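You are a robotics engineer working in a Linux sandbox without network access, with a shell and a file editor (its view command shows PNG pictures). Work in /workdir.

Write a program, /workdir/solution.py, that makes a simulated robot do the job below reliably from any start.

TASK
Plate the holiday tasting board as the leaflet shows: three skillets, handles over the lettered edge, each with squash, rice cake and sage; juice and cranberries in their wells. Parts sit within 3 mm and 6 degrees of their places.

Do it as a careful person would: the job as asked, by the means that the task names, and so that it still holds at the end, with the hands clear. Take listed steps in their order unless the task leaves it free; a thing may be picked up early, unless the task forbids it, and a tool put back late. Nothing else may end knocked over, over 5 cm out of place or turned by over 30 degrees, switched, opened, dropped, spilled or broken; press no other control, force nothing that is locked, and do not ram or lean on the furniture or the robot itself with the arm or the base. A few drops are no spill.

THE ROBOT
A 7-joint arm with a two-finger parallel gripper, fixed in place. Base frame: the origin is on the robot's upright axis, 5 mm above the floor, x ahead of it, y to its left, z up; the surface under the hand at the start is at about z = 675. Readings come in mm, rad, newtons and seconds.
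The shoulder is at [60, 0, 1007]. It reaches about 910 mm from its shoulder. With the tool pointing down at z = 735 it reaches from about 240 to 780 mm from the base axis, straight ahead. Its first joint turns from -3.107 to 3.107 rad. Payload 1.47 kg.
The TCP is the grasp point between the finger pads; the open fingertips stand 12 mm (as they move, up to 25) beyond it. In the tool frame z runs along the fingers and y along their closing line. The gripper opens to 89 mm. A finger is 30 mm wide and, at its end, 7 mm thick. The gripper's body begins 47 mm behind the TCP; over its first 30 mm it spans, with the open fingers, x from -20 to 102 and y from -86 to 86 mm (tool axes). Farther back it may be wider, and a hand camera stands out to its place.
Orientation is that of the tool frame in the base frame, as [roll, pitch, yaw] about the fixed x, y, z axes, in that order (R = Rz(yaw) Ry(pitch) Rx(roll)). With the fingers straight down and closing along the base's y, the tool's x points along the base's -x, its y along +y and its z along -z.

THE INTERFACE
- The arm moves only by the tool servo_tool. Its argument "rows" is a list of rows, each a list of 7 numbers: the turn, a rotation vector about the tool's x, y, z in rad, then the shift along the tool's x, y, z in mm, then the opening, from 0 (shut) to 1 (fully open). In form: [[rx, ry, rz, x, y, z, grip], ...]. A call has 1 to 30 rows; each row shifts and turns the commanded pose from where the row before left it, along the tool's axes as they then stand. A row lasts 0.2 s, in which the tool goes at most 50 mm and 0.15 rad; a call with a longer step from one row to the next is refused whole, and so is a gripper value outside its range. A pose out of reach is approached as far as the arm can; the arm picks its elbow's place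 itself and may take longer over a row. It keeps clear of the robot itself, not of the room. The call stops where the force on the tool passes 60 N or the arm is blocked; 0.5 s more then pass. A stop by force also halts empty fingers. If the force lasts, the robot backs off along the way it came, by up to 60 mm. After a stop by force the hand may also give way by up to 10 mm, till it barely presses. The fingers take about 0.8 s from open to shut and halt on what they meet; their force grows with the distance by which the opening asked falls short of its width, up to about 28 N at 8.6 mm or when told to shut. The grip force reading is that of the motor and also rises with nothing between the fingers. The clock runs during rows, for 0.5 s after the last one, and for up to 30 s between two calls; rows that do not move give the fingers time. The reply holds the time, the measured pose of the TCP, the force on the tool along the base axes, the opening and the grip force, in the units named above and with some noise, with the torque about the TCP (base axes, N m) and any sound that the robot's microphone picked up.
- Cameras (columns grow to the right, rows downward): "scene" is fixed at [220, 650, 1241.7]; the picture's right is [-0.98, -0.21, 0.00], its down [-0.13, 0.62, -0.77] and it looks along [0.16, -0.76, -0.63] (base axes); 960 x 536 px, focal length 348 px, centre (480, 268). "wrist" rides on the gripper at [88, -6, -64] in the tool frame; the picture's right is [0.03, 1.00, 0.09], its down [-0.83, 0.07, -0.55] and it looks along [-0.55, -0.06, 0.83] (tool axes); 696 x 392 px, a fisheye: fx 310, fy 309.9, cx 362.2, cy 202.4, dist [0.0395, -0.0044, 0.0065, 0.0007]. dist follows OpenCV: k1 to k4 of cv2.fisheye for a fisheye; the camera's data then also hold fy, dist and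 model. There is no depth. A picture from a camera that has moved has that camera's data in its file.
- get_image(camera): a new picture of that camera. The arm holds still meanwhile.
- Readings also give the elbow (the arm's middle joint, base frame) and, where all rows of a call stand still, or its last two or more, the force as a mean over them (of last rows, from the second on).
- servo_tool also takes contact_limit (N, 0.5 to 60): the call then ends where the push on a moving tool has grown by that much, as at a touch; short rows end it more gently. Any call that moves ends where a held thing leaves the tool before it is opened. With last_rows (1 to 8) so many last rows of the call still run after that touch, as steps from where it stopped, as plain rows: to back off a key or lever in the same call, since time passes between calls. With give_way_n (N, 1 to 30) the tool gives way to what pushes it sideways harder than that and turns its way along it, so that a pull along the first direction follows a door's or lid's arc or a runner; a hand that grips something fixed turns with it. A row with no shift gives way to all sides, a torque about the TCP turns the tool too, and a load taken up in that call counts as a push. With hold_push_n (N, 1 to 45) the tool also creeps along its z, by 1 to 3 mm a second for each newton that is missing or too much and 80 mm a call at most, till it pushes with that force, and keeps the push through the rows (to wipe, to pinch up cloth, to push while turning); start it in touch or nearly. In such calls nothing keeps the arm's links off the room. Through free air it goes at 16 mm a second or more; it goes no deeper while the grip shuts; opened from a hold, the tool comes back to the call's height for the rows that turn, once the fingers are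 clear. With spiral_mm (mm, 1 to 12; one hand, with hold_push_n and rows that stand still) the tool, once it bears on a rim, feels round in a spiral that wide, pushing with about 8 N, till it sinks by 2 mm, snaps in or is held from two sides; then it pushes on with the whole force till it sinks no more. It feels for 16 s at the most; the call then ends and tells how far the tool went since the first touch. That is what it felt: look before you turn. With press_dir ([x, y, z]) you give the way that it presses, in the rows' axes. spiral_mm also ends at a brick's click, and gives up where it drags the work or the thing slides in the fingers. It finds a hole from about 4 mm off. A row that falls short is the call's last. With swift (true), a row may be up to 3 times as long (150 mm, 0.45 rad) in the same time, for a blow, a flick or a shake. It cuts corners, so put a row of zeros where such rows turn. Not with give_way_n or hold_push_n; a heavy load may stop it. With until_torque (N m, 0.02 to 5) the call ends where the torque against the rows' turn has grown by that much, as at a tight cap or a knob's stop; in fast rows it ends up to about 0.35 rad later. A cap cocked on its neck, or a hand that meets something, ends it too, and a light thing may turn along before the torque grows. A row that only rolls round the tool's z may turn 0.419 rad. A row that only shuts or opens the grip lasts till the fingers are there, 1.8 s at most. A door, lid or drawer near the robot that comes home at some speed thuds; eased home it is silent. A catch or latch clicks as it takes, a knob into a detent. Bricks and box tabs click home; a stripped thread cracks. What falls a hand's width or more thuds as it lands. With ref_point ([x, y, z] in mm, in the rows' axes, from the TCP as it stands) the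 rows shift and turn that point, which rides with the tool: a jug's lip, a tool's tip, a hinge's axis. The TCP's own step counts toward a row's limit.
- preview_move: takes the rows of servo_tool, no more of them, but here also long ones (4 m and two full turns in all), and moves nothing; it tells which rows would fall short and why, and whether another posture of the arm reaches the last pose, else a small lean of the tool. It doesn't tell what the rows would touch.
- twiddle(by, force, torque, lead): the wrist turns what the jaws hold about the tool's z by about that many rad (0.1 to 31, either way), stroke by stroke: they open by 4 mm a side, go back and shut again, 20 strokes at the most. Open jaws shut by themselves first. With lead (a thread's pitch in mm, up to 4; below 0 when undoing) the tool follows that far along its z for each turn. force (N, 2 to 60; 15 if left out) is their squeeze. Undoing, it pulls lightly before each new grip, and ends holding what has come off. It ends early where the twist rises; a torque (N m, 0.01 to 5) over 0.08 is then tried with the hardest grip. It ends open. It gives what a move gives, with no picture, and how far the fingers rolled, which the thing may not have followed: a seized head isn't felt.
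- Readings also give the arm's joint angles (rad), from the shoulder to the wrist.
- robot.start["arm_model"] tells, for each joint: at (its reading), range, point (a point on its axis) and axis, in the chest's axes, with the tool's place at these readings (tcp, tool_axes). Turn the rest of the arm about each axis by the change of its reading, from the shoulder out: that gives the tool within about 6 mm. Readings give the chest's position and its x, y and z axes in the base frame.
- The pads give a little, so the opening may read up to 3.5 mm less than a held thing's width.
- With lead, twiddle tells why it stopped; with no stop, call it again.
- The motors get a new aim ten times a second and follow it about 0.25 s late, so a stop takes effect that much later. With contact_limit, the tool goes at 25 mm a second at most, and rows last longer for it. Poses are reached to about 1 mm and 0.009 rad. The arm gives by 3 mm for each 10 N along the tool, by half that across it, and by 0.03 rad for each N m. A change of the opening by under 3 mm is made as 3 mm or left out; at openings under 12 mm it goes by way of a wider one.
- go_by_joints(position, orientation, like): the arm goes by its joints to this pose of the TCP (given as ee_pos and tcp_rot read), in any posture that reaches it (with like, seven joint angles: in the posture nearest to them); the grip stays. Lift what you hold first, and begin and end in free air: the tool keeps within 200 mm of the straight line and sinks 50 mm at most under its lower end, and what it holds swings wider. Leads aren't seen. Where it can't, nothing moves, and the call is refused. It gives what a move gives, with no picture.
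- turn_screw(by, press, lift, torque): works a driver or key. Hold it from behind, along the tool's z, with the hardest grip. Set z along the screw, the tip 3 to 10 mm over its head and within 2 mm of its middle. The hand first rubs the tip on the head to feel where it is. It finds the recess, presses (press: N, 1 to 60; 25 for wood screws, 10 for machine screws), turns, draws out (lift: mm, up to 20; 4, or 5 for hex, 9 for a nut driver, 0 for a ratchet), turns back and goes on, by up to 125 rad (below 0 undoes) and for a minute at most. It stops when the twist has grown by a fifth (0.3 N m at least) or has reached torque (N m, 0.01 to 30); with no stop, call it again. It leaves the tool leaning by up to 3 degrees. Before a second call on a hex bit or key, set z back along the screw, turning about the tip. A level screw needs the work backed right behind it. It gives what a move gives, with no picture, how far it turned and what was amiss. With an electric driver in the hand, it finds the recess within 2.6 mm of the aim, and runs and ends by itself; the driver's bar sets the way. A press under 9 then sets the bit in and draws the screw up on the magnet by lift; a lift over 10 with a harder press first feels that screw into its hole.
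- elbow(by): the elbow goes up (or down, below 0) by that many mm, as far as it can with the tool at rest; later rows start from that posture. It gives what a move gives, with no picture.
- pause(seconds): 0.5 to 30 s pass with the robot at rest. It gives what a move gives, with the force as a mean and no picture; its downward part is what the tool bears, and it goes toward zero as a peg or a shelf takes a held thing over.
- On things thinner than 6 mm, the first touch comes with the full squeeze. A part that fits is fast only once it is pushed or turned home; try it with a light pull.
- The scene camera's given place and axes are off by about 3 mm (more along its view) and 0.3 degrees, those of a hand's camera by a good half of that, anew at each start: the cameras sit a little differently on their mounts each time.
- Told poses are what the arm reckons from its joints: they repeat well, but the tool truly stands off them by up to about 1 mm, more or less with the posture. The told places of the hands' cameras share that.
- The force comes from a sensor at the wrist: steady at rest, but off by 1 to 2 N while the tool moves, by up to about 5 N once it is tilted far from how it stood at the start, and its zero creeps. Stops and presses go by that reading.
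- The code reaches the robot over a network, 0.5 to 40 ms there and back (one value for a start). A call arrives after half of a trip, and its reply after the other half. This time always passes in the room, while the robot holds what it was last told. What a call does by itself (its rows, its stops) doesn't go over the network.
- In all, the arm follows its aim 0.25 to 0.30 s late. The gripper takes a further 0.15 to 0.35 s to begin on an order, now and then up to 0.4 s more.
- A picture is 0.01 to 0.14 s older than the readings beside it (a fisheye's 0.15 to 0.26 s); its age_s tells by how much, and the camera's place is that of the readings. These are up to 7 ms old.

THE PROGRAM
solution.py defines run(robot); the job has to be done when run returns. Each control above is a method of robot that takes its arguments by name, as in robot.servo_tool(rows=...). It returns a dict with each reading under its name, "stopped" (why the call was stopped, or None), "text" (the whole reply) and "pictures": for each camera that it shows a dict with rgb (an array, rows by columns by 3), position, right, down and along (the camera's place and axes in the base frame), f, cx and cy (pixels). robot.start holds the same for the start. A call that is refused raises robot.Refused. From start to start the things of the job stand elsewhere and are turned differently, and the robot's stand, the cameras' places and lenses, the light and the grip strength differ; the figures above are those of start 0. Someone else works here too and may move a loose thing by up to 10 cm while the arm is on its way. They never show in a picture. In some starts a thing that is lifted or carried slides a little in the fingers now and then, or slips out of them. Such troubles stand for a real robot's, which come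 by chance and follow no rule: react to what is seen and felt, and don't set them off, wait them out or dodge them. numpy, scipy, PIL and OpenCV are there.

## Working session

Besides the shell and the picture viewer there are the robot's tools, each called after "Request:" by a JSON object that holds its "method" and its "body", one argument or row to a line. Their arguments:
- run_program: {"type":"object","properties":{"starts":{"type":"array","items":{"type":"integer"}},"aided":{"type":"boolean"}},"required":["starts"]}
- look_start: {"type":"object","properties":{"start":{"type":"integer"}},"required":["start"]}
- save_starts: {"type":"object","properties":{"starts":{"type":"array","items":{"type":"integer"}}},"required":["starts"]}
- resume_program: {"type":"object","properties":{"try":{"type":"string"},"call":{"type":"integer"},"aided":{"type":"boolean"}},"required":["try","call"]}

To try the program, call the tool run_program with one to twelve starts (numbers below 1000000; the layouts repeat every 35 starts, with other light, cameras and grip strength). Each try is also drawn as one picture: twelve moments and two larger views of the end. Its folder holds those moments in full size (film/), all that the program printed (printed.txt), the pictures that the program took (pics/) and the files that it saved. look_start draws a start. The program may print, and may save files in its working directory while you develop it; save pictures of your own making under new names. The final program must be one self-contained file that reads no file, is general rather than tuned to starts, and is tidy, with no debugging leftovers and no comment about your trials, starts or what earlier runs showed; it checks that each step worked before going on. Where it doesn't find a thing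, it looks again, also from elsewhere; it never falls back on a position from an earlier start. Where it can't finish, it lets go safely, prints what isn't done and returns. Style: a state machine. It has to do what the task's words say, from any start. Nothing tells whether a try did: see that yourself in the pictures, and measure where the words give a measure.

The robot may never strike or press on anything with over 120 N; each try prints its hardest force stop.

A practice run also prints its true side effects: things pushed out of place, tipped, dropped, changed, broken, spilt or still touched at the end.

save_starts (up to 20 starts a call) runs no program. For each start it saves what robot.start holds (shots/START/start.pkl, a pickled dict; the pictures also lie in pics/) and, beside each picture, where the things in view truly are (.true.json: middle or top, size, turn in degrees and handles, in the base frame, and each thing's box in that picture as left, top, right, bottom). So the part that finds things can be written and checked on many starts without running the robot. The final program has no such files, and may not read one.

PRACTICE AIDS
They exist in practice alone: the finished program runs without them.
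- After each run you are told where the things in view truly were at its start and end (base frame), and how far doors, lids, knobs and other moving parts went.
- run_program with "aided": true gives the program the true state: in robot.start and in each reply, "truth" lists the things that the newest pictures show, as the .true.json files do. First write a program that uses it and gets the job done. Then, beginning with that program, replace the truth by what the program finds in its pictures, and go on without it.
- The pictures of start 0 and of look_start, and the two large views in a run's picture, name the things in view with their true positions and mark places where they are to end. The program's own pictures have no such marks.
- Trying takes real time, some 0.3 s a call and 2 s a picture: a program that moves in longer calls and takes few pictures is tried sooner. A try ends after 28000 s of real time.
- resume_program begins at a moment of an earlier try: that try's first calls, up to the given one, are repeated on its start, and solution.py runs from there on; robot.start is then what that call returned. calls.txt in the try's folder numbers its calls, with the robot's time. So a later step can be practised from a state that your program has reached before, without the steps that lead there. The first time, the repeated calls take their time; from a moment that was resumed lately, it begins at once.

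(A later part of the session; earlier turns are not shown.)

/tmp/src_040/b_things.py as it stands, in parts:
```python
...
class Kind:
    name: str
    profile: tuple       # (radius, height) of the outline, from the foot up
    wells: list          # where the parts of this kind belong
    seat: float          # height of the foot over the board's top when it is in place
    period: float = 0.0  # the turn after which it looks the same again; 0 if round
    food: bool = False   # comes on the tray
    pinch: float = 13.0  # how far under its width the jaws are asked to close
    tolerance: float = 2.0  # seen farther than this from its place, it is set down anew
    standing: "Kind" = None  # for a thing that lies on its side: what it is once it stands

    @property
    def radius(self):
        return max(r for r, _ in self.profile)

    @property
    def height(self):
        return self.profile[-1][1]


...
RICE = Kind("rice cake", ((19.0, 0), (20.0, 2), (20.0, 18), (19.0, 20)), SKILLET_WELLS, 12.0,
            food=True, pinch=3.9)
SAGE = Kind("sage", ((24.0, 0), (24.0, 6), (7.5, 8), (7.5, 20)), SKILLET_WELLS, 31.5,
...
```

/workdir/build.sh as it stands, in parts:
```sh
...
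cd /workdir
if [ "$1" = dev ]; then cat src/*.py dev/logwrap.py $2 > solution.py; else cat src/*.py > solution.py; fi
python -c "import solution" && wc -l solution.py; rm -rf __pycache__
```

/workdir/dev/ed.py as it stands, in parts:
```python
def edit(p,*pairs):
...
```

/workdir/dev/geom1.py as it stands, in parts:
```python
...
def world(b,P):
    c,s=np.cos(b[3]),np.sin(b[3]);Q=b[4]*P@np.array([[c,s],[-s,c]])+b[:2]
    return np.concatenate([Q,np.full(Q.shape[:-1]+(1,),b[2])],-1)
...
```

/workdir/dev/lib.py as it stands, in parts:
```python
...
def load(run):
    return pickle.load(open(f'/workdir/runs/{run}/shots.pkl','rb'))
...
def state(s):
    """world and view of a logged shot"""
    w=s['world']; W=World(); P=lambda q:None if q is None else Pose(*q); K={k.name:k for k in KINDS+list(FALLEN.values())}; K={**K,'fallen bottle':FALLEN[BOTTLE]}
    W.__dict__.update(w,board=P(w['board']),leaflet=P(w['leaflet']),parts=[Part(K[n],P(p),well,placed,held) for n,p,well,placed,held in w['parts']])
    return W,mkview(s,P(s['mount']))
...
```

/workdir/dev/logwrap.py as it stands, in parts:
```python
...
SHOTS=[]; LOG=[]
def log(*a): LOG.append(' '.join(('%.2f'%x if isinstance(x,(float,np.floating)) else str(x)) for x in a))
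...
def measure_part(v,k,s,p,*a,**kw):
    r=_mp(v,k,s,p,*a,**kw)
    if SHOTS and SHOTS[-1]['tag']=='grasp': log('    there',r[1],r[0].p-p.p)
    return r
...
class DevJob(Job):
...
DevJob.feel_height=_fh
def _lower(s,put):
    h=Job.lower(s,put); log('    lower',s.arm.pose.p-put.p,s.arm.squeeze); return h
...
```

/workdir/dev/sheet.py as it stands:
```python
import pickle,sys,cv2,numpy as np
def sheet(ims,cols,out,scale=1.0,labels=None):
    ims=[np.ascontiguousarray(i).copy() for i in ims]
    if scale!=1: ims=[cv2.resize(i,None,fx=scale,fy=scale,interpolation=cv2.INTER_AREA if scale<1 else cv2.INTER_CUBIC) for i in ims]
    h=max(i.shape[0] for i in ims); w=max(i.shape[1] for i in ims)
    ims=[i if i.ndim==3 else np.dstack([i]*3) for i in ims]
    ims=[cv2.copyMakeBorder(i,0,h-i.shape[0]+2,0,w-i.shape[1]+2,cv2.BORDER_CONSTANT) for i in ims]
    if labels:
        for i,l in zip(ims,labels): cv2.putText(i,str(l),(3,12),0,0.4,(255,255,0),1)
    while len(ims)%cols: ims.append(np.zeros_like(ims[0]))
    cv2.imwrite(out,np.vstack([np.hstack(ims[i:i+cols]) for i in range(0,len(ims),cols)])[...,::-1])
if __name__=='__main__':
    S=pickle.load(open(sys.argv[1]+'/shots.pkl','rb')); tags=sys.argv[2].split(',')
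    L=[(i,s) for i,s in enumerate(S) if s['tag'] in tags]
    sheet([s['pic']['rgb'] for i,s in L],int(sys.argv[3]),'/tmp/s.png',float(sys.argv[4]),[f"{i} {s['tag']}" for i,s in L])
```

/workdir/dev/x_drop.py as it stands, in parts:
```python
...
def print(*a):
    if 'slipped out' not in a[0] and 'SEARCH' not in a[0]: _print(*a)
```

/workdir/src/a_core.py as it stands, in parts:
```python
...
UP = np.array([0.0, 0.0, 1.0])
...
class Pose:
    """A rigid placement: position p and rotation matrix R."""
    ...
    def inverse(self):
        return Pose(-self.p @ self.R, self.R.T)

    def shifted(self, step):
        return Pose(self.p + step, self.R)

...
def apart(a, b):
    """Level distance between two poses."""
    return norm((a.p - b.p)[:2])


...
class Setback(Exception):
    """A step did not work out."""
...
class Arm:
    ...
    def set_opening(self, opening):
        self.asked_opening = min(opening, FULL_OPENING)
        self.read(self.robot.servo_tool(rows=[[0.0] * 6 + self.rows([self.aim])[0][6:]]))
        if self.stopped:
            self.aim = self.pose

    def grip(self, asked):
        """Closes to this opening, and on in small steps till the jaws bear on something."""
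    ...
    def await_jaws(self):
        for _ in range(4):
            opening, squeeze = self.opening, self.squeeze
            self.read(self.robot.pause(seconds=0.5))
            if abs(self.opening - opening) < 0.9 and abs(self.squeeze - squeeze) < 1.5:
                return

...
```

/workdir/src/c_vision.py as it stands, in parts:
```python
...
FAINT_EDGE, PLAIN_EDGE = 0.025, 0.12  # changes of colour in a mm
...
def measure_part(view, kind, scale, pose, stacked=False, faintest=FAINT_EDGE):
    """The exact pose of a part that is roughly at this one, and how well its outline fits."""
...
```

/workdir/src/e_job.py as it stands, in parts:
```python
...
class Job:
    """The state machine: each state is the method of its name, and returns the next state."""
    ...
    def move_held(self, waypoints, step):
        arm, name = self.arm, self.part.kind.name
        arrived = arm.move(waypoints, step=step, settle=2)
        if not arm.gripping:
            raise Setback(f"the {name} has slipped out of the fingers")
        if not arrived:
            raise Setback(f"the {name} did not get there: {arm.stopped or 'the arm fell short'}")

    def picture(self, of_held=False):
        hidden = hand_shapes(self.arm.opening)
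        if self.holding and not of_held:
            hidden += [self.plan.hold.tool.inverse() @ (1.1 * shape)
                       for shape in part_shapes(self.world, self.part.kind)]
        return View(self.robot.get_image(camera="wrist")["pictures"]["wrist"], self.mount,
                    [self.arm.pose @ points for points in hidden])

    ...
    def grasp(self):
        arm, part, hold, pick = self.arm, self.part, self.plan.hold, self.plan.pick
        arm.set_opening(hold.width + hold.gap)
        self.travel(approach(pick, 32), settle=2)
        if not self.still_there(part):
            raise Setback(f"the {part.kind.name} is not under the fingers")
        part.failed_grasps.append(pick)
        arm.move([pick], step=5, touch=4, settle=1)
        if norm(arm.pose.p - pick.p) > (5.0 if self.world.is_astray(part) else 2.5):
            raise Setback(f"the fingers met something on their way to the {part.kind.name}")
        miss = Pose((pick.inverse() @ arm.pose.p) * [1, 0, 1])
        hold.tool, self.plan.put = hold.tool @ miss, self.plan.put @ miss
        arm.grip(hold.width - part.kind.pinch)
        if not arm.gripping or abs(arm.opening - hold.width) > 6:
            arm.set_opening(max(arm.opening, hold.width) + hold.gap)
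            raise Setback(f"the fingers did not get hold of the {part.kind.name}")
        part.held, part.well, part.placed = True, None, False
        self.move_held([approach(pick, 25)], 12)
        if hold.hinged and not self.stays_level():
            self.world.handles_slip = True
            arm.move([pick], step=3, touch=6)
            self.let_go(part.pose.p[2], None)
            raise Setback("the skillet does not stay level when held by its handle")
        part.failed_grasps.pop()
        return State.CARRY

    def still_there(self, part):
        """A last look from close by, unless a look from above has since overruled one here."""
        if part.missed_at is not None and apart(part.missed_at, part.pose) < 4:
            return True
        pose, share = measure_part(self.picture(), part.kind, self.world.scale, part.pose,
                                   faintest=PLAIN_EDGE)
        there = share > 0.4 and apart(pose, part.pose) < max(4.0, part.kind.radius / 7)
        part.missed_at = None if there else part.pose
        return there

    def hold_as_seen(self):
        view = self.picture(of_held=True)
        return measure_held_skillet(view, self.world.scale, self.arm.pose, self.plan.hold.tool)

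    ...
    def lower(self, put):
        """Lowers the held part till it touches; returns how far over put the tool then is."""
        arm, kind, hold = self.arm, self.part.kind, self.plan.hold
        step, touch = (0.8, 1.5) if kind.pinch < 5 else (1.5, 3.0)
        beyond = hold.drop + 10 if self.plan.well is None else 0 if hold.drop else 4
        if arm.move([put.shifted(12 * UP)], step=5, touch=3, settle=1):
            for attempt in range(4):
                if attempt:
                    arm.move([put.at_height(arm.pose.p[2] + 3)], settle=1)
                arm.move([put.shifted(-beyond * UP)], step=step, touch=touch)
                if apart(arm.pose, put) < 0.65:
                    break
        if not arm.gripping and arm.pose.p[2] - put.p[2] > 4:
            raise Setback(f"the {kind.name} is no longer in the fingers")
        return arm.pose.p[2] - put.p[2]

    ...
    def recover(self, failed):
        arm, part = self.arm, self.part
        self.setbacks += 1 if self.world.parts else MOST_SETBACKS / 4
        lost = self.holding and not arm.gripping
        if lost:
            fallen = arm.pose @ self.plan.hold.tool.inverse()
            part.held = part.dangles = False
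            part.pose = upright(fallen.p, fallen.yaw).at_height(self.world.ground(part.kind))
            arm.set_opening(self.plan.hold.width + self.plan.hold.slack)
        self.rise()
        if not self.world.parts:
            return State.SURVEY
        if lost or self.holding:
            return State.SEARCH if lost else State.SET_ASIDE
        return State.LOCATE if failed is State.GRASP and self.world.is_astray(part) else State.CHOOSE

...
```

Request:
{"method": "run_program", "body": {
  "starts": [114,115,117,118,119,120,121,123,125,127]
}}

```text
start 114: the program ran to its end; ended at 862 s after 642 calls; force stops 0; side effects: none; picture: runs/040_start114/film.png
truly, at the start (base frame, mm): tasting board middle [528.0, 102.0, 741.0], turned -78.0 degrees; mini skillet middle [361.0, 72.0, 741.0], turned -8.0 degrees; small juice bottle middle [380.0, -222.0, 770.0], turned -108.0 degrees; squash slice middle [464.0, 348.0, 742.0], turned -45.0 degrees; rice cake middle [416.0, 427.0, 744.0], turned 131.0 degrees; sage tip middle [433.0, 501.0, 744.0], turned -44.0 degrees; mini skillet middle [475.0, -151.0, 741.0], turned -17.0 degrees; small juice bottle middle [683.0, -282.0, 770.0], turned 20.0 degrees; squash slice middle [535.0, 339.0, 742.0], turned -159.0 degrees; rice cake middle [544.0, 436.0, 744.0], turned -135.0 degrees; sage tip middle [519.0, 509.0, 744.0], turned -36.0 degrees; mini skillet middle [573.0, -193.0, 741.0], turned -12.0 degrees; small juice bottle middle [356.0, -124.0, 770.0], turned -120.0 degrees; squash slice middle [610.0, 387.0, 742.0], turned -29.0 degrees; rice cake middle [602.0, 468.0, 744.0], turned 106.0 degrees; sage tip middle [604.0, 518.0, 744.0], turned -28.0 degrees
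truly, at the end (base frame, mm): tasting board middle [528.0, 102.0, 741.0], turned -78.0 degrees; mini skillet middle [500.0, -5.0, 754.0], turned -79.0 degrees; small juice bottle middle [558.0, 230.0, 783.0], turned -99.0 degrees; squash slice middle [482.0, 195.0, 755.0], turned -49.0 degrees; rice cake middle [482.0, 195.0, 771.0], turned 127.0 degrees; sage tip middle [482.0, 193.0, 789.0], turned -79.0 degrees; mini skillet middle [460.0, 190.0, 754.0], turned -78.0 degrees; small juice bottle middle [570.0, 171.0, 783.0], turned 32.0 degrees; squash slice middle [502.0, 98.0, 755.0], turned -163.0 degrees; rice cake middle [502.0, 97.0, 771.0], turned -139.0 degrees; sage tip middle [502.0, 96.0, 789.0], turned -79.0 degrees; mini skillet middle [480.0, 93.0, 754.0], turned -78.0 degrees; small juice bottle middle [582.0, 113.0, 783.0], turned -108.0 degrees; squash slice middle [521.0, 0.0, 755.0], turned -33.0 degrees; rice cake middle [523.0, -1.0, 771.0], turned 103.0 degrees; sage tip middle [522.0, -2.0, 789.0], turned -79.0 degrees
GRASP: the juice bottle has slipped out of the fingers
SEARCH: looking for the juice bottle
CARRY: the board is not where it was
The board is plated.

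start 115: the program ran to its end; ended at 780 s after 575 calls; force stops 0; side effects: none; picture: runs/040_start115/film.png
truly, at the start (base frame, mm): tasting board middle [393.0, -151.0, 778.0], turned -136.0 degrees; mini skillet middle [192.0, -372.0, 778.0], turned -1.0 degrees; small juice bottle middle [335.0, -520.0, 812.0], turned -63.0 degrees; squash slice middle [435.0, 141.0, 779.0], turned -11.0 degrees; rice cake middle [430.0, 218.0, 781.0], turned -28.0 degrees; sage tip middle [440.0, 290.0, 781.0], turned -45.0 degrees; mini skillet middle [383.0, -416.0, 778.0], turned -83.0 degrees; small juice bottle middle [403.0, -627.0, 812.0], turned 74.0 degrees; squash slice middle [533.0, 152.0, 779.0], turned -157.0 degrees; rice cake middle [513.0, 207.0, 781.0], turned -38.0 degrees; sage tip middle [529.0, 298.0, 781.0], turned -37.0 degrees; mini skillet middle [646.0, -518.0, 778.0], turned 70.0 degrees; small juice bottle middle [504.0, -582.0, 812.0], turned -47.0 degrees; squash slice middle [611.0, 143.0, 779.0], turned 36.0 degrees; rice cake middle [637.0, 217.0, 781.0], turned 108.0 degrees; sage tip middle [618.0, 306.0, 781.0], turned -29.0 degrees
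truly, at the end (base frame, mm): tasting board middle [393.0, -150.0, 778.0], turned -135.0 degrees; mini skillet middle [357.0, -113.0, 793.0], turned -136.0 degrees; small juice bottle middle [434.0, -191.0, 826.0], turned -63.0 degrees; squash slice middle [449.0, -56.0, 794.0], turned -12.0 degrees; rice cake middle [449.0, -57.0, 813.0], turned -28.0 degrees; sage tip middle [449.0, -56.0, 833.0], turned -136.0 degrees; mini skillet middle [433.0, -39.0, 793.0], turned -136.0 degrees; small juice bottle middle [480.0, -146.0, 826.0], turned 74.0 degrees; squash slice middle [374.0, -130.0, 794.0], turned -143.0 degrees; rice cake middle [373.0, -130.0, 813.0], turned -39.0 degrees; sage tip middle [373.0, -131.0, 833.0], turned -135.0 degrees; mini skillet middle [282.0, -187.0, 793.0], turned -136.0 degrees; small juice bottle middle [524.0, -103.0, 826.0], turned -47.0 degrees; squash slice middle [298.0, -204.0, 794.0], turned 35.0 degrees; rice cake middle [298.0, -205.0, 813.0], turned 107.0 degrees; sage tip middle [298.0, -205.0, 833.0], turned -136.0 degrees
The board is plated.

start 117: the program ran to its end; ended at 821 s after 575 calls; force stops 0; side effects: none; picture: runs/040_start117/film.png
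truly, at the start (base frame, mm): tasting board middle [436.0, 128.0, 674.0], turned -15.0 degrees; mini skillet middle [440.0, -159.0, 674.0], turned -14.0 degrees; small juice bottle middle [459.0, -39.0, 706.0], turned 112.0 degrees; squash slice middle [341.0, 330.0, 674.0], turned -74.0 degrees; rice cake middle [323.0, 427.0, 676.0], turned 7.0 degrees; sage tip middle [313.0, 484.0, 676.0], turned -34.0 degrees; mini skillet middle [379.0, -348.0, 674.0], turned -83.0 degrees; small juice bottle middle [567.0, -264.0, 706.0], turned -94.0 degrees; squash slice middle [412.0, 383.0, 674.0], turned -109.0 degrees; rice cake middle [396.0, 443.0, 676.0], turned -168.0 degrees; sage tip middle [393.0, 507.0, 676.0], turned -26.0 degrees; mini skillet middle [691.0, -218.0, 674.0], turned 156.0 degrees; small juice bottle middle [611.0, -295.0, 706.0], turned -109.0 degrees; squash slice middle [496.0, 374.0, 674.0], turned 9.0 degrees; rice cake middle [487.0, 454.0, 676.0], turned -41.0 degrees; sage tip middle [473.0, 529.0, 676.0], turned -18.0 degrees
truly, at the end (base frame, mm): tasting board middle [436.0, 128.0, 674.0], turned -15.0 degrees; mini skillet middle [421.0, 77.0, 688.0], turned -15.0 degrees; small juice bottle middle [451.0, 187.0, 719.0], turned 112.0 degrees; squash slice middle [321.0, 129.0, 689.0], turned -74.0 degrees; rice cake middle [322.0, 129.0, 706.0], turned 6.0 degrees; sage tip middle [322.0, 129.0, 726.0], turned -17.0 degrees; mini skillet middle [527.0, 48.0, 688.0], turned -15.0 degrees; small juice bottle middle [388.0, 204.0, 719.0], turned -94.0 degrees; squash slice middle [428.0, 100.0, 689.0], turned -109.0 degrees; rice cake middle [428.0, 99.0, 706.0], turned -169.0 degrees; sage tip middle [429.0, 100.0, 726.0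], turned -15.0 degrees; mini skillet middle [315.0, 106.0, 688.0], turned -14.0 degrees; small juice bottle middle [324.0, 221.0, 719.0], turned -110.0 degrees; squash slice middle [534.0, 71.0, 689.0], turned 9.0 degrees; rice cake middle [534.0, 71.0, 706.0], turned -41.0 degrees; sage tip middle [535.0, 71.0, 726.0], turned -15.0 degrees
GRASP: the skillet does not stay level when held by its handle
GRASP: the skillet is not under the fingers
SEARCH: looking for the skillet
The board is plated.

start 118: the program ran to its end; ended at 1192 s after 839 calls; force stops 0; side effects: none; picture: runs/040_start118/film.png
truly, at the start (base frame, mm): tasting board middle [439.0, -169.0, 765.0], turned -113.0 degrees; mini skillet middle [282.0, -407.0, 765.0], turned 110.0 degrees; small juice bottle middle [371.0, -728.0, 802.0], turned -15.0 degrees; squash slice middle [509.0, 150.0, 766.0], turned -175.0 degrees; rice cake middle [508.0, 249.0, 769.0], turned 0.0 degrees; sage tip middle [527.0, 313.0, 768.0], turned -62.0 degrees; mini skillet middle [405.0, -449.0, 765.0], turned -12.0 degrees; small juice bottle middle [298.0, -589.0, 802.0], turned 37.0 degrees; squash slice middle [588.0, 144.0, 766.0], turned 147.0 degrees; rice cake middle [581.0, 205.0, 769.0], turned 147.0 degrees; sage tip middle [622.0, 293.0, 768.0], turned -54.0 degrees; mini skillet middle [564.0, -462.0, 765.0], turned -23.0 degrees; small juice bottle middle [502.0, -578.0, 802.0], turned 79.0 degrees; squash slice middle [653.0, 117.0, 766.0], turned 26.0 degrees; rice cake middle [674.0, 187.0, 769.0], turned -48.0 degrees; sage tip middle [717.0, 272.0, 768.0], turned -46.0 degrees
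truly, at the end (base frame, mm): tasting board middle [439.0, -169.0, 765.0], turned -113.0 degrees; mini skillet middle [341.0, -254.0, 781.0], turned -113.0 degrees; small juice bottle middle [552.0, -64.0, 817.0], turned -8.0 degrees; squash slice middle [455.0, -49.0, 782.0], turned 178.0 degrees; rice cake middle [455.0, -50.0, 803.0], turned -7.0 degrees; sage tip middle [454.0, -51.0, 825.0], turned -113.0 degrees; mini skillet middle [386.0, -146.0, 781.0], turned -111.0 degrees; small juice bottle middle [497.0, -193.0, 817.0], turned 46.0 degrees; squash slice middle [408.0, -156.0, 782.0], turned 79.0 degrees; rice cake middle [410.0, -158.0, 803.0], turned 170.0 degrees; sage tip middle [409.0, -158.0, 825.0], turned -113.0 degrees; mini skillet middle [431.0, -40.0, 781.0], turned -114.0 degrees; small juice bottle middle [525.0, -129.0, 817.0], turned 84.0 degrees; squash slice middle [365.0, -265.0, 782.0], turned 25.0 degrees; rice cake middle [364.0, -264.0, 803.0], turned -55.0 degrees; sage tip middle [365.0, -265.0, 825.0], turned -112.0 degrees
GRASP: the skillet does not stay level when held by its handle
The board is plated.

start 119: the program ran to its end; ended at 744 s after 527 calls; force stops 0; side effects: tb cake1 broken; picture: runs/040_start119/film.png
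truly, at the start (base frame, mm): tasting board middle [449.0, 6.0, 670.0], turned -82.0 degrees; mini skillet middle [434.0, -257.0, 670.0], turned 83.0 degrees; small juice bottle middle [485.0, -448.0, 700.0], turned -101.0 degrees; squash slice middle [373.0, 270.0, 671.0], turned 70.0 degrees; rice cake middle [362.0, 347.0, 673.0], turned -95.0 degrees; sage tip middle [370.0, 404.0, 673.0], turned -48.0 degrees; mini skillet middle [580.0, -291.0, 670.0], turned -6.0 degrees; small juice bottle middle [456.0, -359.0, 700.0], turned 135.0 degrees; squash slice middle [461.0, 272.0, 671.0], turned 173.0 degrees; rice cake middle [429.0, 333.0, 673.0], turned 20.0 degrees; sage tip middle [445.0, 407.0, 673.0], turned -40.0 degrees; mini skillet middle [845.0, -252.0, 670.0], turned -65.0 degrees; small juice bottle middle [728.0, -187.0, 700.0], turned 10.0 degrees; squash slice middle [539.0, 256.0, 671.0], turned 33.0 degrees; rice cake middle [504.0, 320.0, 673.0], turned 170.0 degrees; sage tip middle [521.0, 409.0, 673.0], turned -32.0 degrees
truly, at the end (base frame, mm): tasting board middle [449.0, 6.0, 670.0], turned -82.0 degrees; mini skillet middle [401.0, 0.0, 683.0], turned -82.0 degrees; small juice bottle middle [494.0, 72.0, 712.0], turned -93.0 degrees; squash slice middle [409.0, 100.0, 684.0], turned 63.0 degrees; rice cake middle [408.0, 100.0, 701.0], turned -102.0 degrees; sage tip middle [408.0, 100.0, 718.0], turned -82.0 degrees; mini skillet middle [388.0, 97.0, 683.0], turned -82.0 degrees; small juice bottle middle [503.0, 14.0, 712.0], turned 142.0 degrees; squash slice middle [422.0, 2.0, 684.0], turned -179.0 degrees; rice cake middle [422.0, 3.0, 701.0], turned 12.0 degrees; sage tip middle [422.0, 3.0, 718.0], turned -82.0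 degrees; mini skillet middle [414.0, -98.0, 683.0], turned -83.0 degrees; small juice bottle middle [487.0, 131.0, 712.0], turned 18.0 degrees; squash slice middle [436.0, -95.0, 684.0], turned 25.0 degrees; rice cake middle [435.0, -94.0, 701.0], turned 163.0 degrees; sage tip middle [436.0, -96.0, 718.0], turned -82.0 degrees
The board is plated.

start 120: the program ran to its end; ended at 729 s after 533 calls; force stops 0; side effects: none; picture: runs/040_start120/film.png
truly, at the start (base frame, mm): tasting board middle [478.0, 95.0, 684.0], turned 107.0 degrees; mini skillet middle [450.0, -192.0, 684.0], turned -35.0 degrees; small juice bottle middle [686.0, -262.0, 712.0], turned 107.0 degrees; squash slice middle [358.0, 339.0, 685.0], turned -49.0 degrees; rice cake middle [342.0, 423.0, 687.0], turned -113.0 degrees; sage tip middle [354.0, 485.0, 687.0], turned -43.0 degrees; mini skillet middle [549.0, -317.0, 684.0], turned 112.0 degrees; small juice bottle middle [659.0, 40.0, 712.0], turned 46.0 degrees; squash slice middle [447.0, 351.0, 685.0], turned -103.0 degrees; rice cake middle [425.0, 404.0, 687.0], turned 122.0 degrees; sage tip middle [430.0, 494.0, 687.0], turned -35.0 degrees; mini skillet middle [702.0, -84.0, 684.0], turned 25.0 degrees; small juice bottle middle [853.0, -105.0, 712.0], turned 8.0 degrees; squash slice middle [526.0, 368.0, 685.0], turned 115.0 degrees; rice cake middle [512.0, 425.0, 687.0], turned -127.0 degrees; sage tip middle [505.0, 503.0, 687.0], turned -27.0 degrees
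truly, at the end (base frame, mm): tasting board middle [478.0, 95.0, 684.0], turned 107.0 degrees; mini skillet middle [529.0, 109.0, 696.0], turned 107.0 degrees; small juice bottle middle [442.0, 16.0, 724.0], turned 109.0 degrees; squash slice middle [537.0, 1.0, 697.0], turned -48.0 degrees; rice cake middle [538.0, 1.0, 713.0], turned -111.0 degrees; sage tip middle [538.0, 1.0, 730.0], turned -73.0 degrees; mini skillet middle [559.0, 8.0, 696.0], turned 107.0 degrees; small juice bottle middle [424.0, 78.0, 724.0], turned 48.0 degrees; squash slice middle [508.0, 102.0, 697.0], turned -71.0 degrees; rice cake middle [507.0, 102.0, 713.0], turned 126.0 degrees; sage tip middle [507.0, 102.0, 730.0], turned -73.0 degrees; mini skillet middle [498.0, 211.0, 696.0], turned 107.0 degrees; small juice bottle middle [460.0, -44.0, 724.0], turned -35.0 degrees; squash slice middle [477.0, 204.0, 697.0], turned 42.0 degrees; rice cake middle [476.0, 204.0, 713.0], turned -125.0 degrees; sage tip middle [477.0, 204.0, 730.0], turned -73.0 degrees
The board is plated.

start 121: the program ran to its end; ended at 799 s after 591 calls; force stops 0; side effects: none; picture: runs/040_start121/film.png
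truly, at the start (base frame, mm): tasting board middle [562.0, 58.0, 787.0], turned -87.0 degrees; mini skillet middle [393.0, -41.0, 787.0], turned 3.0 degrees; small juice bottle middle [562.0, -406.0, 817.0], turned 110.0 degrees; squash slice middle [402.0, 321.0, 788.0], turned -27.0 degrees; rice cake middle [389.0, 406.0, 790.0], turned 17.0 degrees; sage tip middle [388.0, 476.0, 790.0], turned -45.0 degrees; mini skillet middle [559.0, -210.0, 787.0], turned -176.0 degrees; small juice bottle middle [597.0, -307.0, 817.0], turned -5.0 degrees; squash slice middle [478.0, 317.0, 788.0], turned 117.0 degrees; rice cake middle [475.0, 388.0, 790.0], turned 160.0 degrees; sage tip middle [477.0, 484.0, 790.0], turned -37.0 degrees; mini skillet middle [833.0, -289.0, 787.0], turned 78.0 degrees; small juice bottle middle [406.0, -190.0, 817.0], turned 39.0 degrees; squash slice middle [564.0, 351.0, 788.0], turned -162.0 degrees; rice cake middle [582.0, 414.0, 790.0], turned -175.0 degrees; sage tip middle [567.0, 493.0, 790.0], turned -29.0 degrees
truly, at the end (base frame, mm): tasting board middle [562.0, 58.0, 787.0], turned -87.0 degrees; mini skillet middle [503.0, 167.0, 800.0], turned -87.0 degrees; small juice bottle middle [617.0, 194.0, 830.0], turned 116.0 degrees; squash slice middle [527.0, 168.0, 801.0], turned -39.0 degrees; rice cake middle [526.0, 167.0, 818.0], turned 5.0 degrees; sage tip middle [527.0, 166.0, 837.0], turned -87.0 degrees; mini skillet middle [508.0, 56.0, 800.0], turned -87.0 degrees; small juice bottle middle [620.0, 128.0, 830.0], turned -3.0 degrees; squash slice middle [533.0, 56.0, 801.0], turned 122.0 degrees; rice cake middle [532.0, 56.0, 818.0], turned 147.0 degrees; sage tip middle [533.0, 55.0, 837.0], turned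 -87.0 degrees; mini skillet middle [512.0, -55.0, 800.0], turned -87.0 degrees; small juice bottle middle [623.0, 61.0, 830.0], turned 42.0 degrees; squash slice middle [537.0, -55.0, 801.0], turned 156.0 degrees; rice cake middle [537.0, -54.0, 818.0], turned 171.0 degrees; sage tip middle [537.0, -56.0, 837.0], turned -88.0 degrees
GRASP: the skillet is not under the fingers
CARRY: the juice bottle has slipped out of the fingers
SEARCH: looking for the juice bottle
CARRY: the juice bottle has slipped out of the fingers
SEARCH: looking for the juice bottle
The board is plated.

start 123: the program ran to its end; ended at 736 s after 533 calls; force stops 0; side effects: none; picture: runs/040_start123/film.png
truly, at the start (base frame, mm): tasting board middle [537.0, 112.0, 712.0], turned -2.0 degrees; mini skillet middle [386.0, -149.0, 712.0], turned 8.0 degrees; small juice bottle middle [471.0, -301.0, 744.0], turned 105.0 degrees; squash slice middle [395.0, 305.0, 713.0], turned 132.0 degrees; rice cake middle [384.0, 359.0, 715.0], turned 117.0 degrees; sage tip middle [385.0, 451.0, 715.0], turned -37.0 degrees; mini skillet middle [535.0, -134.0, 712.0], turned 30.0 degrees; small juice bottle middle [586.0, -304.0, 744.0], turned -87.0 degrees; squash slice middle [490.0, 335.0, 713.0], turned 0.0 degrees; rice cake middle [468.0, 400.0, 715.0], turned 103.0 degrees; sage tip middle [461.0, 469.0, 715.0], turned -29.0 degrees; mini skillet middle [672.0, -86.0, 712.0], turned -6.0 degrees; small juice bottle middle [435.0, -223.0, 744.0], turned -151.0 degrees; squash slice middle [560.0, 350.0, 713.0], turned -120.0 degrees; rice cake middle [548.0, 411.0, 715.0], turned 35.0 degrees; sage tip middle [538.0, 488.0, 715.0], turned -21.0 degrees
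truly, at the end (base frame, mm): tasting board middle [537.0, 112.0, 712.0], turned -2.0 degrees; mini skillet middle [635.0, 59.0, 726.0], turned -1.0 degrees; small juice bottle middle [480.0, 168.0, 757.0], turned 104.0 degrees; squash slice middle [436.0, 89.0, 727.0], turned 130.0 degrees; rice cake middle [438.0, 88.0, 745.0], turned 115.0 degrees; sage tip middle [438.0, 88.0, 764.0], turned -2.0 degrees; mini skillet middle [534.0, 63.0, 726.0], turned -3.0 degrees; small juice bottle middle [420.0, 170.0, 757.0], turned -89.0 degrees; squash slice middle [535.0, 85.0, 727.0], turned -2.0 degrees; rice cake middle [536.0, 85.0, 745.0], turned 100.0 degrees; sage tip middle [536.0, 84.0, 764.0], turned -3.0 degrees; mini skillet middle [436.0, 66.0, 726.0], turned -2.0 degrees; small juice bottle middle [540.0, 166.0, 757.0], turned -153.0 degrees; squash slice middle [635.0, 82.0, 727.0], turned -122.0 degrees; rice cake middle [636.0, 81.0, 745.0], turned 34.0 degrees; sage tip middle [636.0, 81.0, 764.0], turned -2.0 degrees
GRASP: the skillet has slipped out of the fingers
SEARCH: looking for the skillet
GRASP: the skillet does not stay level when held by its handle
The board is plated.

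start 125: the program ran to its end; ended at 833 s after 596 calls; force stops 0; side effects: none; picture: runs/040_start125/film.png
truly, at the start (base frame, mm): tasting board middle [468.0, -54.0, 705.0], turned -152.0 degrees; mini skillet middle [310.0, -364.0, 705.0], turned -27.0 degrees; small juice bottle middle [332.0, -520.0, 737.0], turned 111.0 degrees; squash slice middle [365.0, 169.0, 706.0], turned 53.0 degrees; rice cake middle [352.0, 253.0, 708.0], turned 162.0 degrees; sage tip middle [372.0, 304.0, 707.0], turned -56.0 degrees; mini skillet middle [482.0, -305.0, 705.0], turned -25.0 degrees; small juice bottle middle [397.0, -509.0, 737.0], turned 176.0 degrees; squash slice middle [429.0, 179.0, 706.0], turned 123.0 degrees; rice cake middle [426.0, 245.0, 708.0], turned 30.0 degrees; sage tip middle [446.0, 296.0, 707.0], turned -48.0 degrees; mini skillet middle [601.0, -370.0, 705.0], turned 1.0 degrees; small juice bottle middle [431.0, -418.0, 737.0], turned 121.0 degrees; squash slice middle [516.0, 177.0, 706.0], turned 19.0 degrees; rice cake middle [490.0, 230.0, 708.0], turned 138.0 degrees; sage tip middle [519.0, 289.0, 707.0], turned -40.0 degrees
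truly, at the end (base frame, mm): tasting board middle [469.0, -54.0, 705.0], turned -152.0 degrees; mini skillet middle [531.0, 32.0, 719.0], turned -152.0 degrees; small juice bottle middle [594.0, -46.0, 751.0], turned 93.0 degrees; squash slice middle [541.0, 14.0, 720.0], turned 36.0 degrees; rice cake middle [541.0, 15.0, 738.0], turned 160.0 degrees; sage tip middle [541.0, 14.0, 757.0], turned 28.0 degrees; mini skillet middle [447.0, -12.0, 719.0], turned -152.0 degrees; small juice bottle middle [544.0, -73.0, 751.0], turned 173.0 degrees; squash slice middle [457.0, -32.0, 720.0], turned 121.0 degrees; rice cake middle [457.0, -30.0, 738.0], turned 29.0 degrees; sage tip middle [457.0, -30.0, 757.0], turned 28.0 degrees; mini skillet middle [363.0, -58.0, 719.0], turned -152.0 degrees; small juice bottle middle [494.0, -100.0, 751.0], turned 120.0 degrees; squash slice middle [373.0, -75.0, 720.0], turned 17.0 degrees; rice cake middle [373.0, -75.0, 738.0], turned 136.0 degrees; sage tip middle [373.0, -75.0, 757.0], turned 28.0 degrees
CARRY: the juice bottle has slipped out of the fingers
SEARCH: looking for the juice bottle
CARRY: the board is not where it was
The board is plated.

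start 127: the program ran to its end; ended at 703 s after 484 calls; force stops 0; side effects: none; picture: runs/040_start127/film.png
truly, at the start (base frame, mm): tasting board middle [444.0, -49.0, 760.0], turned 68.0 degrees; mini skillet middle [343.0, -292.0, 760.0], turned 88.0 degrees; small juice bottle middle [392.0, -464.0, 788.0], turned 108.0 degrees; squash slice middle [457.0, 235.0, 761.0], turned 92.0 degrees; rice cake middle [478.0, 303.0, 763.0], turned 91.0 degrees; sage tip middle [475.0, 378.0, 763.0], turned -63.0 degrees; mini skillet middle [505.0, -352.0, 760.0], turned 45.0 degrees; small juice bottle middle [306.0, -414.0, 788.0], turned -168.0 degrees; squash slice middle [523.0, 233.0, 761.0], turned -7.0 degrees; rice cake middle [551.0, 298.0, 763.0], turned -115.0 degrees; sage tip middle [557.0, 359.0, 763.0], turned -55.0 degrees; mini skillet middle [713.0, -348.0, 760.0], turned 72.0 degrees; small juice bottle middle [513.0, -443.0, 788.0], turned -26.0 degrees; squash slice middle [590.0, 185.0, 761.0], turned -53.0 degrees; rice cake middle [634.0, 255.0, 763.0], turned 5.0 degrees; sage tip middle [640.0, 340.0, 763.0], turned -47.0 degrees
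truly, at the end (base frame, mm): tasting board middle [444.0, -49.0, 760.0], turned 68.0 degrees; mini skillet middle [452.0, -168.0, 772.0], turned 68.0 degrees; small juice bottle middle [365.0, -86.0, 800.0], turned 115.0 degrees; squash slice middle [429.0, -159.0, 773.0], turned 83.0 degrees; rice cake middle [429.0, -159.0, 789.0], turned 79.0 degrees; sage tip middle [429.0, -159.0, 806.0], turned -112.0 degrees; mini skillet middle [491.0, -69.0, 772.0], turned 69.0 degrees; small juice bottle middle [389.0, -26.0, 800.0], turned -160.0 degrees; squash slice middle [471.0, -60.0, 773.0], turned -16.0 degrees; rice cake middle [470.0, -60.0, 789.0], turned -123.0 degrees; sage tip middle [470.0, -60.0, 806.0], turned -112.0 degrees; mini skillet middle [534.0, 30.0, 772.0], turned 68.0 degrees; small juice bottle middle [341.0, -145.0, 800.0], turned -14.0 degrees; squash slice middle [513.0, 39.0, 773.0], turned -59.0 degrees; rice cake middle [512.0, 38.0, 789.0], turned -2.0 degrees; sage tip middle [512.0, 38.0, 806.0], turned -112.0 degrees
The board is plated.
```

```bash
cd /workdir; cp solution.py /tmp/final_040.py; grep -n pause runs/040_start119/calls.txt | cut -d: -f2 | awk '{printf "%s ",$1}'; echo; sed -n 252,300p runs/040_start119/calls.txt | awk '{printf "%s:%s:%s ",$1,$2,substr($4,1,5)}'
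```

```text
70 114 155 191 212 239 260 281 284 285 288 309 330 351 372 402 405 408 429 456 478 
252:364.1:servo 253:364.1:get_i 254:365.8:servo 255:365.9:previ 256:368.2:servo 257:368.2:get_i 258:370.4:servo 259:371.5:servo 260:372.5:pause 261:374.1:servo 262:378.2:servo 263:378.2:get_i 264:379.6:servo 265:383.6:servo 266:385.0:servo 267:386.1:servo 268:386.2:previ 269:387.9:servo 270:389.4:servo 271:389.5:get_i 272:389.6:previ 273:392.4:servo 274:392.4:get_i 275:394.5:servo 276:394.6:previ 277:396.5:servo 278:396.5:get_i 279:398.7:servo 280:400.9:servo 281:401.9:pause 282:403.1:servo 283:404.1:servo 284:405.1:pause 285:406.1:pause 286:407.4:servo 287:408.7:servo 288:409.7:pause 289:411.2:servo 290:416.6:servo 291:416.6:get_i 292:417.9:servo 293:422.1:servo 294:423.2:servo 295:424.3:servo 296:424.4:previ 297:426.1:servo 298:427.7:servo 299:427.7:get_i 300:427.8:previ 
```

```bash
cd /workdir; cat > solution.py <<'E'
def run(robot):
    s=robot.start
    print(s["opening"],s["finger_force"],s["stopped"],[t["size"] for t in s.get("truth") or [] if "rice" in t["name"]])
    print(*["%s/%s"%(s["opening"],s["finger_force"]) for s in (robot.pause(seconds=0.5) for i in range(5))])
E
```

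```text
(no output)
```

Request:
{"method": "resume_program", "body": {
  "try": "040_start119",
  "call": 280,
  "aided": true
}}

```text
start 119: the program ran to its end; ended at 406 s after 5 calls; force stops 0; side effects: tb cake1 broken; tb cake1 is still touched; picture: runs/041_start119/film.png
truly, at the start (base frame, mm): tasting board middle [449.0, 6.0, 670.0], turned -82.0 degrees; mini skillet middle [434.0, -257.0, 670.0], turned 83.0 degrees; small juice bottle middle [485.0, -448.0, 700.0], turned -101.0 degrees; squash slice middle [373.0, 270.0, 671.0], turned 70.0 degrees; rice cake middle [362.0, 347.0, 673.0], turned -95.0 degrees; sage tip middle [370.0, 404.0, 673.0], turned -48.0 degrees; mini skillet middle [580.0, -291.0, 670.0], turned -6.0 degrees; small juice bottle middle [456.0, -359.0, 700.0], turned 135.0 degrees; squash slice middle [461.0, 272.0, 671.0], turned 173.0 degrees; rice cake middle [429.0, 333.0, 673.0], turned 20.0 degrees; sage tip middle [445.0, 407.0, 673.0], turned -40.0 degrees; mini skillet middle [845.0, -252.0, 670.0], turned -65.0 degrees; small juice bottle middle [728.0, -187.0, 700.0], turned 10.0 degrees; squash slice middle [539.0, 256.0, 671.0], turned 33.0 degrees; rice cake middle [504.0, 320.0, 673.0], turned 170.0 degrees; sage tip middle [521.0, 409.0, 673.0], turned -32.0 degrees
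truly, at the end (base frame, mm): tasting board middle [449.0, 6.0, 670.0], turned -82.0 degrees; mini skillet middle [401.0, 0.0, 683.0], turned -82.0 degrees; small juice bottle middle [485.0, -448.0, 700.0], turned -101.0 degrees; squash slice middle [409.0, 100.0, 684.0], turned 63.0 degrees; rice cake middle [408.0, 100.0, 701.0], turned -102.0 degrees; sage tip middle [370.0, 404.0, 673.0], turned -48.0 degrees; mini skillet middle [388.0, 97.0, 683.0], turned -82.0 degrees; small juice bottle middle [456.0, -359.0, 700.0], turned 135.0 degrees; squash slice middle [422.0, 2.0, 684.0], turned -179.0 degrees; rice cake middle [429.0, 334.0, 673.0], turned 20.0 degrees; sage tip middle [445.0, 407.0, 673.0], turned -40.0 degrees; mini skillet middle [414.0, -98.0, 683.0], turned -83.0 degrees; small juice bottle middle [728.0, -187.0, 700.0], turned 10.0 degrees; squash slice middle [436.0, -95.0, 684.0], turned 25.0 degrees; rice cake middle [504.0, 320.0, 673.0], turned 170.0 degrees; sage tip middle [521.0, 409.0, 673.0], turned -32.0 degrees
34.8 0.4 stopped in row 1: the held thing left the tool; the commanded pose is now the measured one [[39.0, 39.0, 18.0], [39.0, 39.0, 18.0], [39.0, 39.0, 18.0]]
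34.8/0.4 34.8/0.8 34.8/1.1 34.8/0.5 34.8/1.3
```

Request:
{"method": "resume_program", "body": {
  "try": "040_start119",
  "call": 283,
  "aided": true
}}

```text
start 119: the program ran to its end; ended at 409 s after 5 calls; force stops 0; side effects: tb cake1 broken; tb cake1 is still touched; picture: runs/042_start119/film.png
truly, at the start (base frame, mm): tasting board middle [449.0, 6.0, 670.0], turned -82.0 degrees; mini skillet middle [434.0, -257.0, 670.0], turned 83.0 degrees; small juice bottle middle [485.0, -448.0, 700.0], turned -101.0 degrees; squash slice middle [373.0, 270.0, 671.0], turned 70.0 degrees; rice cake middle [362.0, 347.0, 673.0], turned -95.0 degrees; sage tip middle [370.0, 404.0, 673.0], turned -48.0 degrees; mini skillet middle [580.0, -291.0, 670.0], turned -6.0 degrees; small juice bottle middle [456.0, -359.0, 700.0], turned 135.0 degrees; squash slice middle [461.0, 272.0, 671.0], turned 173.0 degrees; rice cake middle [429.0, 333.0, 673.0], turned 20.0 degrees; sage tip middle [445.0, 407.0, 673.0], turned -40.0 degrees; mini skillet middle [845.0, -252.0, 670.0], turned -65.0 degrees; small juice bottle middle [728.0, -187.0, 700.0], turned 10.0 degrees; squash slice middle [539.0, 256.0, 671.0], turned 33.0 degrees; rice cake middle [504.0, 320.0, 673.0], turned 170.0 degrees; sage tip middle [521.0, 409.0, 673.0], turned -32.0 degrees
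truly, at the end (base frame, mm): tasting board middle [449.0, 6.0, 670.0], turned -82.0 degrees; mini skillet middle [401.0, 0.0, 683.0], turned -82.0 degrees; small juice bottle middle [485.0, -448.0, 700.0], turned -101.0 degrees; squash slice middle [409.0, 100.0, 684.0], turned 63.0 degrees; rice cake middle [408.0, 100.0, 701.0], turned -102.0 degrees; sage tip middle [370.0, 404.0, 673.0], turned -48.0 degrees; mini skillet middle [388.0, 97.0, 683.0], turned -82.0 degrees; small juice bottle middle [456.0, -359.0, 700.0], turned 135.0 degrees; squash slice middle [422.0, 2.0, 684.0], turned -179.0 degrees; rice cake middle [430.0, 334.0, 673.0], turned 20.0 degrees; sage tip middle [445.0, 407.0, 673.0], turned -40.0 degrees; mini skillet middle [414.0, -98.0, 683.0], turned -83.0 degrees; small juice bottle middle [728.0, -187.0, 700.0], turned 10.0 degrees; squash slice middle [436.0, -95.0, 684.0], turned 25.0 degrees; rice cake middle [504.0, 320.0, 673.0], turned 170.0 degrees; sage tip middle [521.0, 409.0, 673.0], turned -32.0 degrees
32.8 12.3 None [[39.0, 39.0, 18.0], [39.0, 39.0, 18.0], [39.0, 39.0, 18.0]]
34.4/0.6 34.0/1.0 34.0/1.0 34.0/1.3 34.0/1.5
```

```bash
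cd /workdir; cat > solution.py <<'E'
import time
def run(robot):
    for ask in (37.4,36.8,36.2,35.5):
        out=[]; row=[[0,0,0,0,0,0,ask/89]]
        for k in range(8):
            t=robot.servo_tool(rows=[[0,0,0,0,0,0,(48.8 if k%2 else 42.0)/89]])["time"]
            R=[robot.servo_tool(rows=row) for i in range(4)]
            out.append("%.1fs %.1f-%.1f/%.0f/%.1f;"%(R[0]["time"]-t,min(r["opening"] for r in R),max(r["opening"] for r in R),max(r["finger_force"] for r in R),sum(r["finger_force"] for r in R[1:])/3))
        print(ask,*out,"%.1f"%(R[2]["time"]-R[1]["time"]),flush=True)
E
```

```text
(no output)
```

Request:
{"method": "resume_program", "body": {
  "try": "040_start119",
  "call": 279,
  "aided": true
}}

```text
start 119: the program ran to its end; ended at 548 s after 160 calls; force stops 0; side effects: tb cake1 is still touched; picture: runs/043_start119/film.png
truly, at the start (base frame, mm): tasting board middle [449.0, 6.0, 670.0], turned -82.0 degrees; mini skillet middle [434.0, -257.0, 670.0], turned 83.0 degrees; small juice bottle middle [485.0, -448.0, 700.0], turned -101.0 degrees; squash slice middle [373.0, 270.0, 671.0], turned 70.0 degrees; rice cake middle [362.0, 347.0, 673.0], turned -95.0 degrees; sage tip middle [370.0, 404.0, 673.0], turned -48.0 degrees; mini skillet middle [580.0, -291.0, 670.0], turned -6.0 degrees; small juice bottle middle [456.0, -359.0, 700.0], turned 135.0 degrees; squash slice middle [461.0, 272.0, 671.0], turned 173.0 degrees; rice cake middle [429.0, 333.0, 673.0], turned 20.0 degrees; sage tip middle [445.0, 407.0, 673.0], turned -40.0 degrees; mini skillet middle [845.0, -252.0, 670.0], turned -65.0 degrees; small juice bottle middle [728.0, -187.0, 700.0], turned 10.0 degrees; squash slice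 middle [539.0, 256.0, 671.0], turned 33.0 degrees; rice cake middle [504.0, 320.0, 673.0], turned 170.0 degrees; sage tip middle [521.0, 409.0, 673.0], turned -32.0 degrees
truly, at the end (base frame, mm): tasting board middle [449.0, 6.0, 670.0], turned -82.0 degrees; mini skillet middle [401.0, 0.0, 683.0], turned -82.0 degrees; small juice bottle middle [485.0, -448.0, 700.0], turned -101.0 degrees; squash slice middle [409.0, 100.0, 684.0], turned 63.0 degrees; rice cake middle [408.0, 100.0, 701.0], turned -102.0 degrees; sage tip middle [370.0, 404.0, 673.0], turned -48.0 degrees; mini skillet middle [388.0, 97.0, 683.0], turned -82.0 degrees; small juice bottle middle [456.0, -359.0, 700.0], turned 135.0 degrees; squash slice middle [422.0, 2.0, 684.0], turned -179.0 degrees; rice cake middle [430.0, 335.0, 673.0], turned 19.0 degrees; sage tip middle [445.0, 407.0, 673.0], turned -40.0 degrees; mini skillet middle [414.0, -98.0, 683.0], turned -83.0 degrees; small juice bottle middle [728.0, -187.0, 700.0], turned 10.0 degrees; squash slice middle [436.0, -95.0, 684.0], turned 25.0 degrees; rice cake middle [504.0, 320.0, 673.0], turned 170.0 degrees; sage tip middle [521.0, 409.0, 673.0], turned -32.0 degrees
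37.4 2.0s 36.8-37.2/1/1.0; 1.1s 37.6-37.6/1/0.7; 1.2s 38.0-38.0/1/1.0; 1.2s 38.0-38.0/1/0.7; 1.1s 37.2-37.6/1/0.8; 1.1s 37.6-37.6/1/1.1; 0.9s 38.0-38.0/1/0.8; 1.1s 37.2-37.2/1/0.6; 0.7
36.8 0.9s 36.8-36.8/2/0.6; 1.1s 36.8-36.8/1/0.7; 0.9s 35.6-35.6/3/1.9; 1.1s 36.8-36.8/1/1.1; 1.1s 36.8-37.2/1/0.6; 1.9s 36.4-36.8/1/0.9; 1.0s 37.2-37.2/1/1.0; 1.2s 37.6-37.6/1/0.8; 0.8
36.2 1.8s 36.4-36.4/1/1.0; 1.1s 34.4-36.0/14/0.7; 1.1s 36.4-36.4/1/1.0; 1.1s 36.8-36.8/1/0.7; 1.1s 36.0-36.0/2/0.9; 1.1s 36.4-36.4/1/0.9; 1.2s 36.8-36.8/1/0.9; 1.3s 36.8-37.2/1/0.8; 0.7
35.5 1.4s 34.8-34.8/2/2.0; 1.9s 36.0-36.0/1/0.9; 1.9s 35.6-35.6/1/1.0; 2.0s 35.6-35.6/1/0.9; 2.0s 35.6-35.6/1/0.9; 1.1s 36.0-36.0/1/0.8; 0.9s 33.2-35.6/16/0.8; 1.2s 35.6-35.6/1/0.2; 0.8
```

```bash
cd /workdir; cd dev; cat > t37.py <<'E'
from lib import *
P=[];N=[]
for d in (sorted(glob.glob('/workdir/runs/035*'))+sorted(glob.glob('/workdir/runs/025*')))[int(sys.argv[1])::2]:
    run=d.split('/')[-1]; S=load(run)
    for i,s in enumerate(S):
        if s['kind']=='rice cake' and s['tag']=='carry' and s['hold']:
            H=Pose(*s['hold'])
            for L,x in ((P,s),(N,S[i-1])):
                W,v=state(x); q=Pose(x['p'],x['R'])@H.inverse()
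                if L is N: q=q.shifted(-7*UP)
                seen,share=measure_part(v,RICE,W.scale,q,faintest=PLAIN_EDGE); L.append((share,apart(seen,q)))
print('held',*['%.2f/%.1f'%p for p in sorted(P)[:10]],'max off %.1f'%max(p[1] for p in P),len(P)); print('left',*['%.2f/%.1f'%p for p in sorted(N)[::-1][:14]])
E
(python t37.py 0 > /tmp/a.txt 2>&1 &  python t37.py 1 > /tmp/b.txt 2>&1; wait); cat /tmp/a.txt /tmp/b.txt
```

```text
held 0.60/0.9 0.60/1.5 0.62/1.1 0.65/0.4 0.65/0.5 0.68/1.4 0.70/0.2 0.70/0.2 0.70/0.4 0.70/0.5 max off 1.9 34
left 0.58/3.4 0.52/2.1 0.50/1.5 0.45/2.8 0.40/2.3 0.38/6.4 0.38/4.7 0.37/6.8 0.37/5.2 0.37/4.1 0.37/3.8 0.37/1.4 0.35/7.1 0.35/6.3
held 0.62/0.5 0.65/0.4 0.65/0.8 0.68/1.2 0.68/1.3 0.70/0.8 0.70/1.7 0.72/0.6 0.72/0.6 0.72/0.8 max off 1.7 33
left 0.52/1.0 0.50/1.6 0.40/3.1 0.40/2.6 0.38/3.6 0.38/2.9 0.37/3.7 0.37/3.3 0.37/3.2 0.37/2.7 0.37/1.0 0.35/3.9 0.35/3.1 0.35/2.8
```

```bash
cd /workdir/dev && python - <<'E'
from ed import edit
edit('src/b_things.py',("food=True, pinch=3.9)","food=True, soft=True, pinch=1.7)"),
("""    pinch: float = 13.0""","""    soft: bool = False   # gives in the jaws, which then feel next to nothing
    pinch: float = 13.0"""))
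edit('src/e_job.py',
("""        if not arm.gripping:
            raise Setback(f"the {name} has slipped""","""        if not self.has_hold():
            raise Setback(f"the {name} has slipped"""),
("""        arm.grip(hold.width - part.kind.pinch)
        if not arm.gripping or abs(arm.opening - hold.width) > 6:
""","""        if part.kind.soft:
            arm.set_opening(hold.width - part.kind.pinch - 0.3 * min(len(part.failed_grasps) - 1, 3))
            arm.await_jaws()
        else:
            arm.grip(hold.width - part.kind.pinch)
        if not (part.kind.soft or arm.gripping) or abs(arm.opening - hold.width) > 6:
"""),
(("""        pose, share = measure_part(self.picture(), part.kind, self.world.scale, part.pose,""","""    def hold_as_seen"""),
'''        there = self.fit_at(self.picture(), part.pose) > 0.4
        part.missed_at = None if there else part.pose
        return there

    def fit_at(self, view, pose):
        """How well the view shows the part in work at this pose, from 0 to 1."""
        kind = self.part.kind
        seen, share = measure_part(view, kind, self.world.scale, pose, faintest=PLAIN_EDGE)
        return share if apart(seen, pose) < max(4.0, kind.radius / 7) else 0.0

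    def has_hold(self):
        """The jaws' force tells it; a soft part that they do not feel is looked for between them."""
        if self.arm.gripping or not self.part.kind.soft:
            return self.arm.gripping
        view, in_hand = self.picture(of_held=True), self.arm.pose @ self.plan.hold.tool.inverse()
        return self.fit_at(view, in_hand) > max(0.45, self.fit_at(view, self.part.pose) - 0.2)

'''),
("""        if not arm.gripping and arm.pose.p[2] - put.p[2] > 4:""","""        if arm.pose.p[2] - put.p[2] > 4 and not self.has_hold():"""),
("""        lost = self.holding and not arm.gripping""","""        lost = self.holding and not self.has_hold()"""))
edit('dev/logwrap.py',("""def _lower(s,put):""","""def _fa(s,v,q):
    r=Job.fit_at(s,v,q)
    if s.holding: log('    fit_at',r,s.arm.squeeze)
    return r
DevJob.fit_at=_fa
def _lower(s,put):"""),("if SHOTS and SHOTS[-1]['tag']=='grasp':","if SHOTS and SHOTS[-1]['tag']=='grasp' and not SHOTS[-1]['hold']:"))
E
cd /workdir && ./build.sh dev && rm -rf /tmp/src_044 && cp -r src /tmp/src_044
```

```text
2075 solution.py
```

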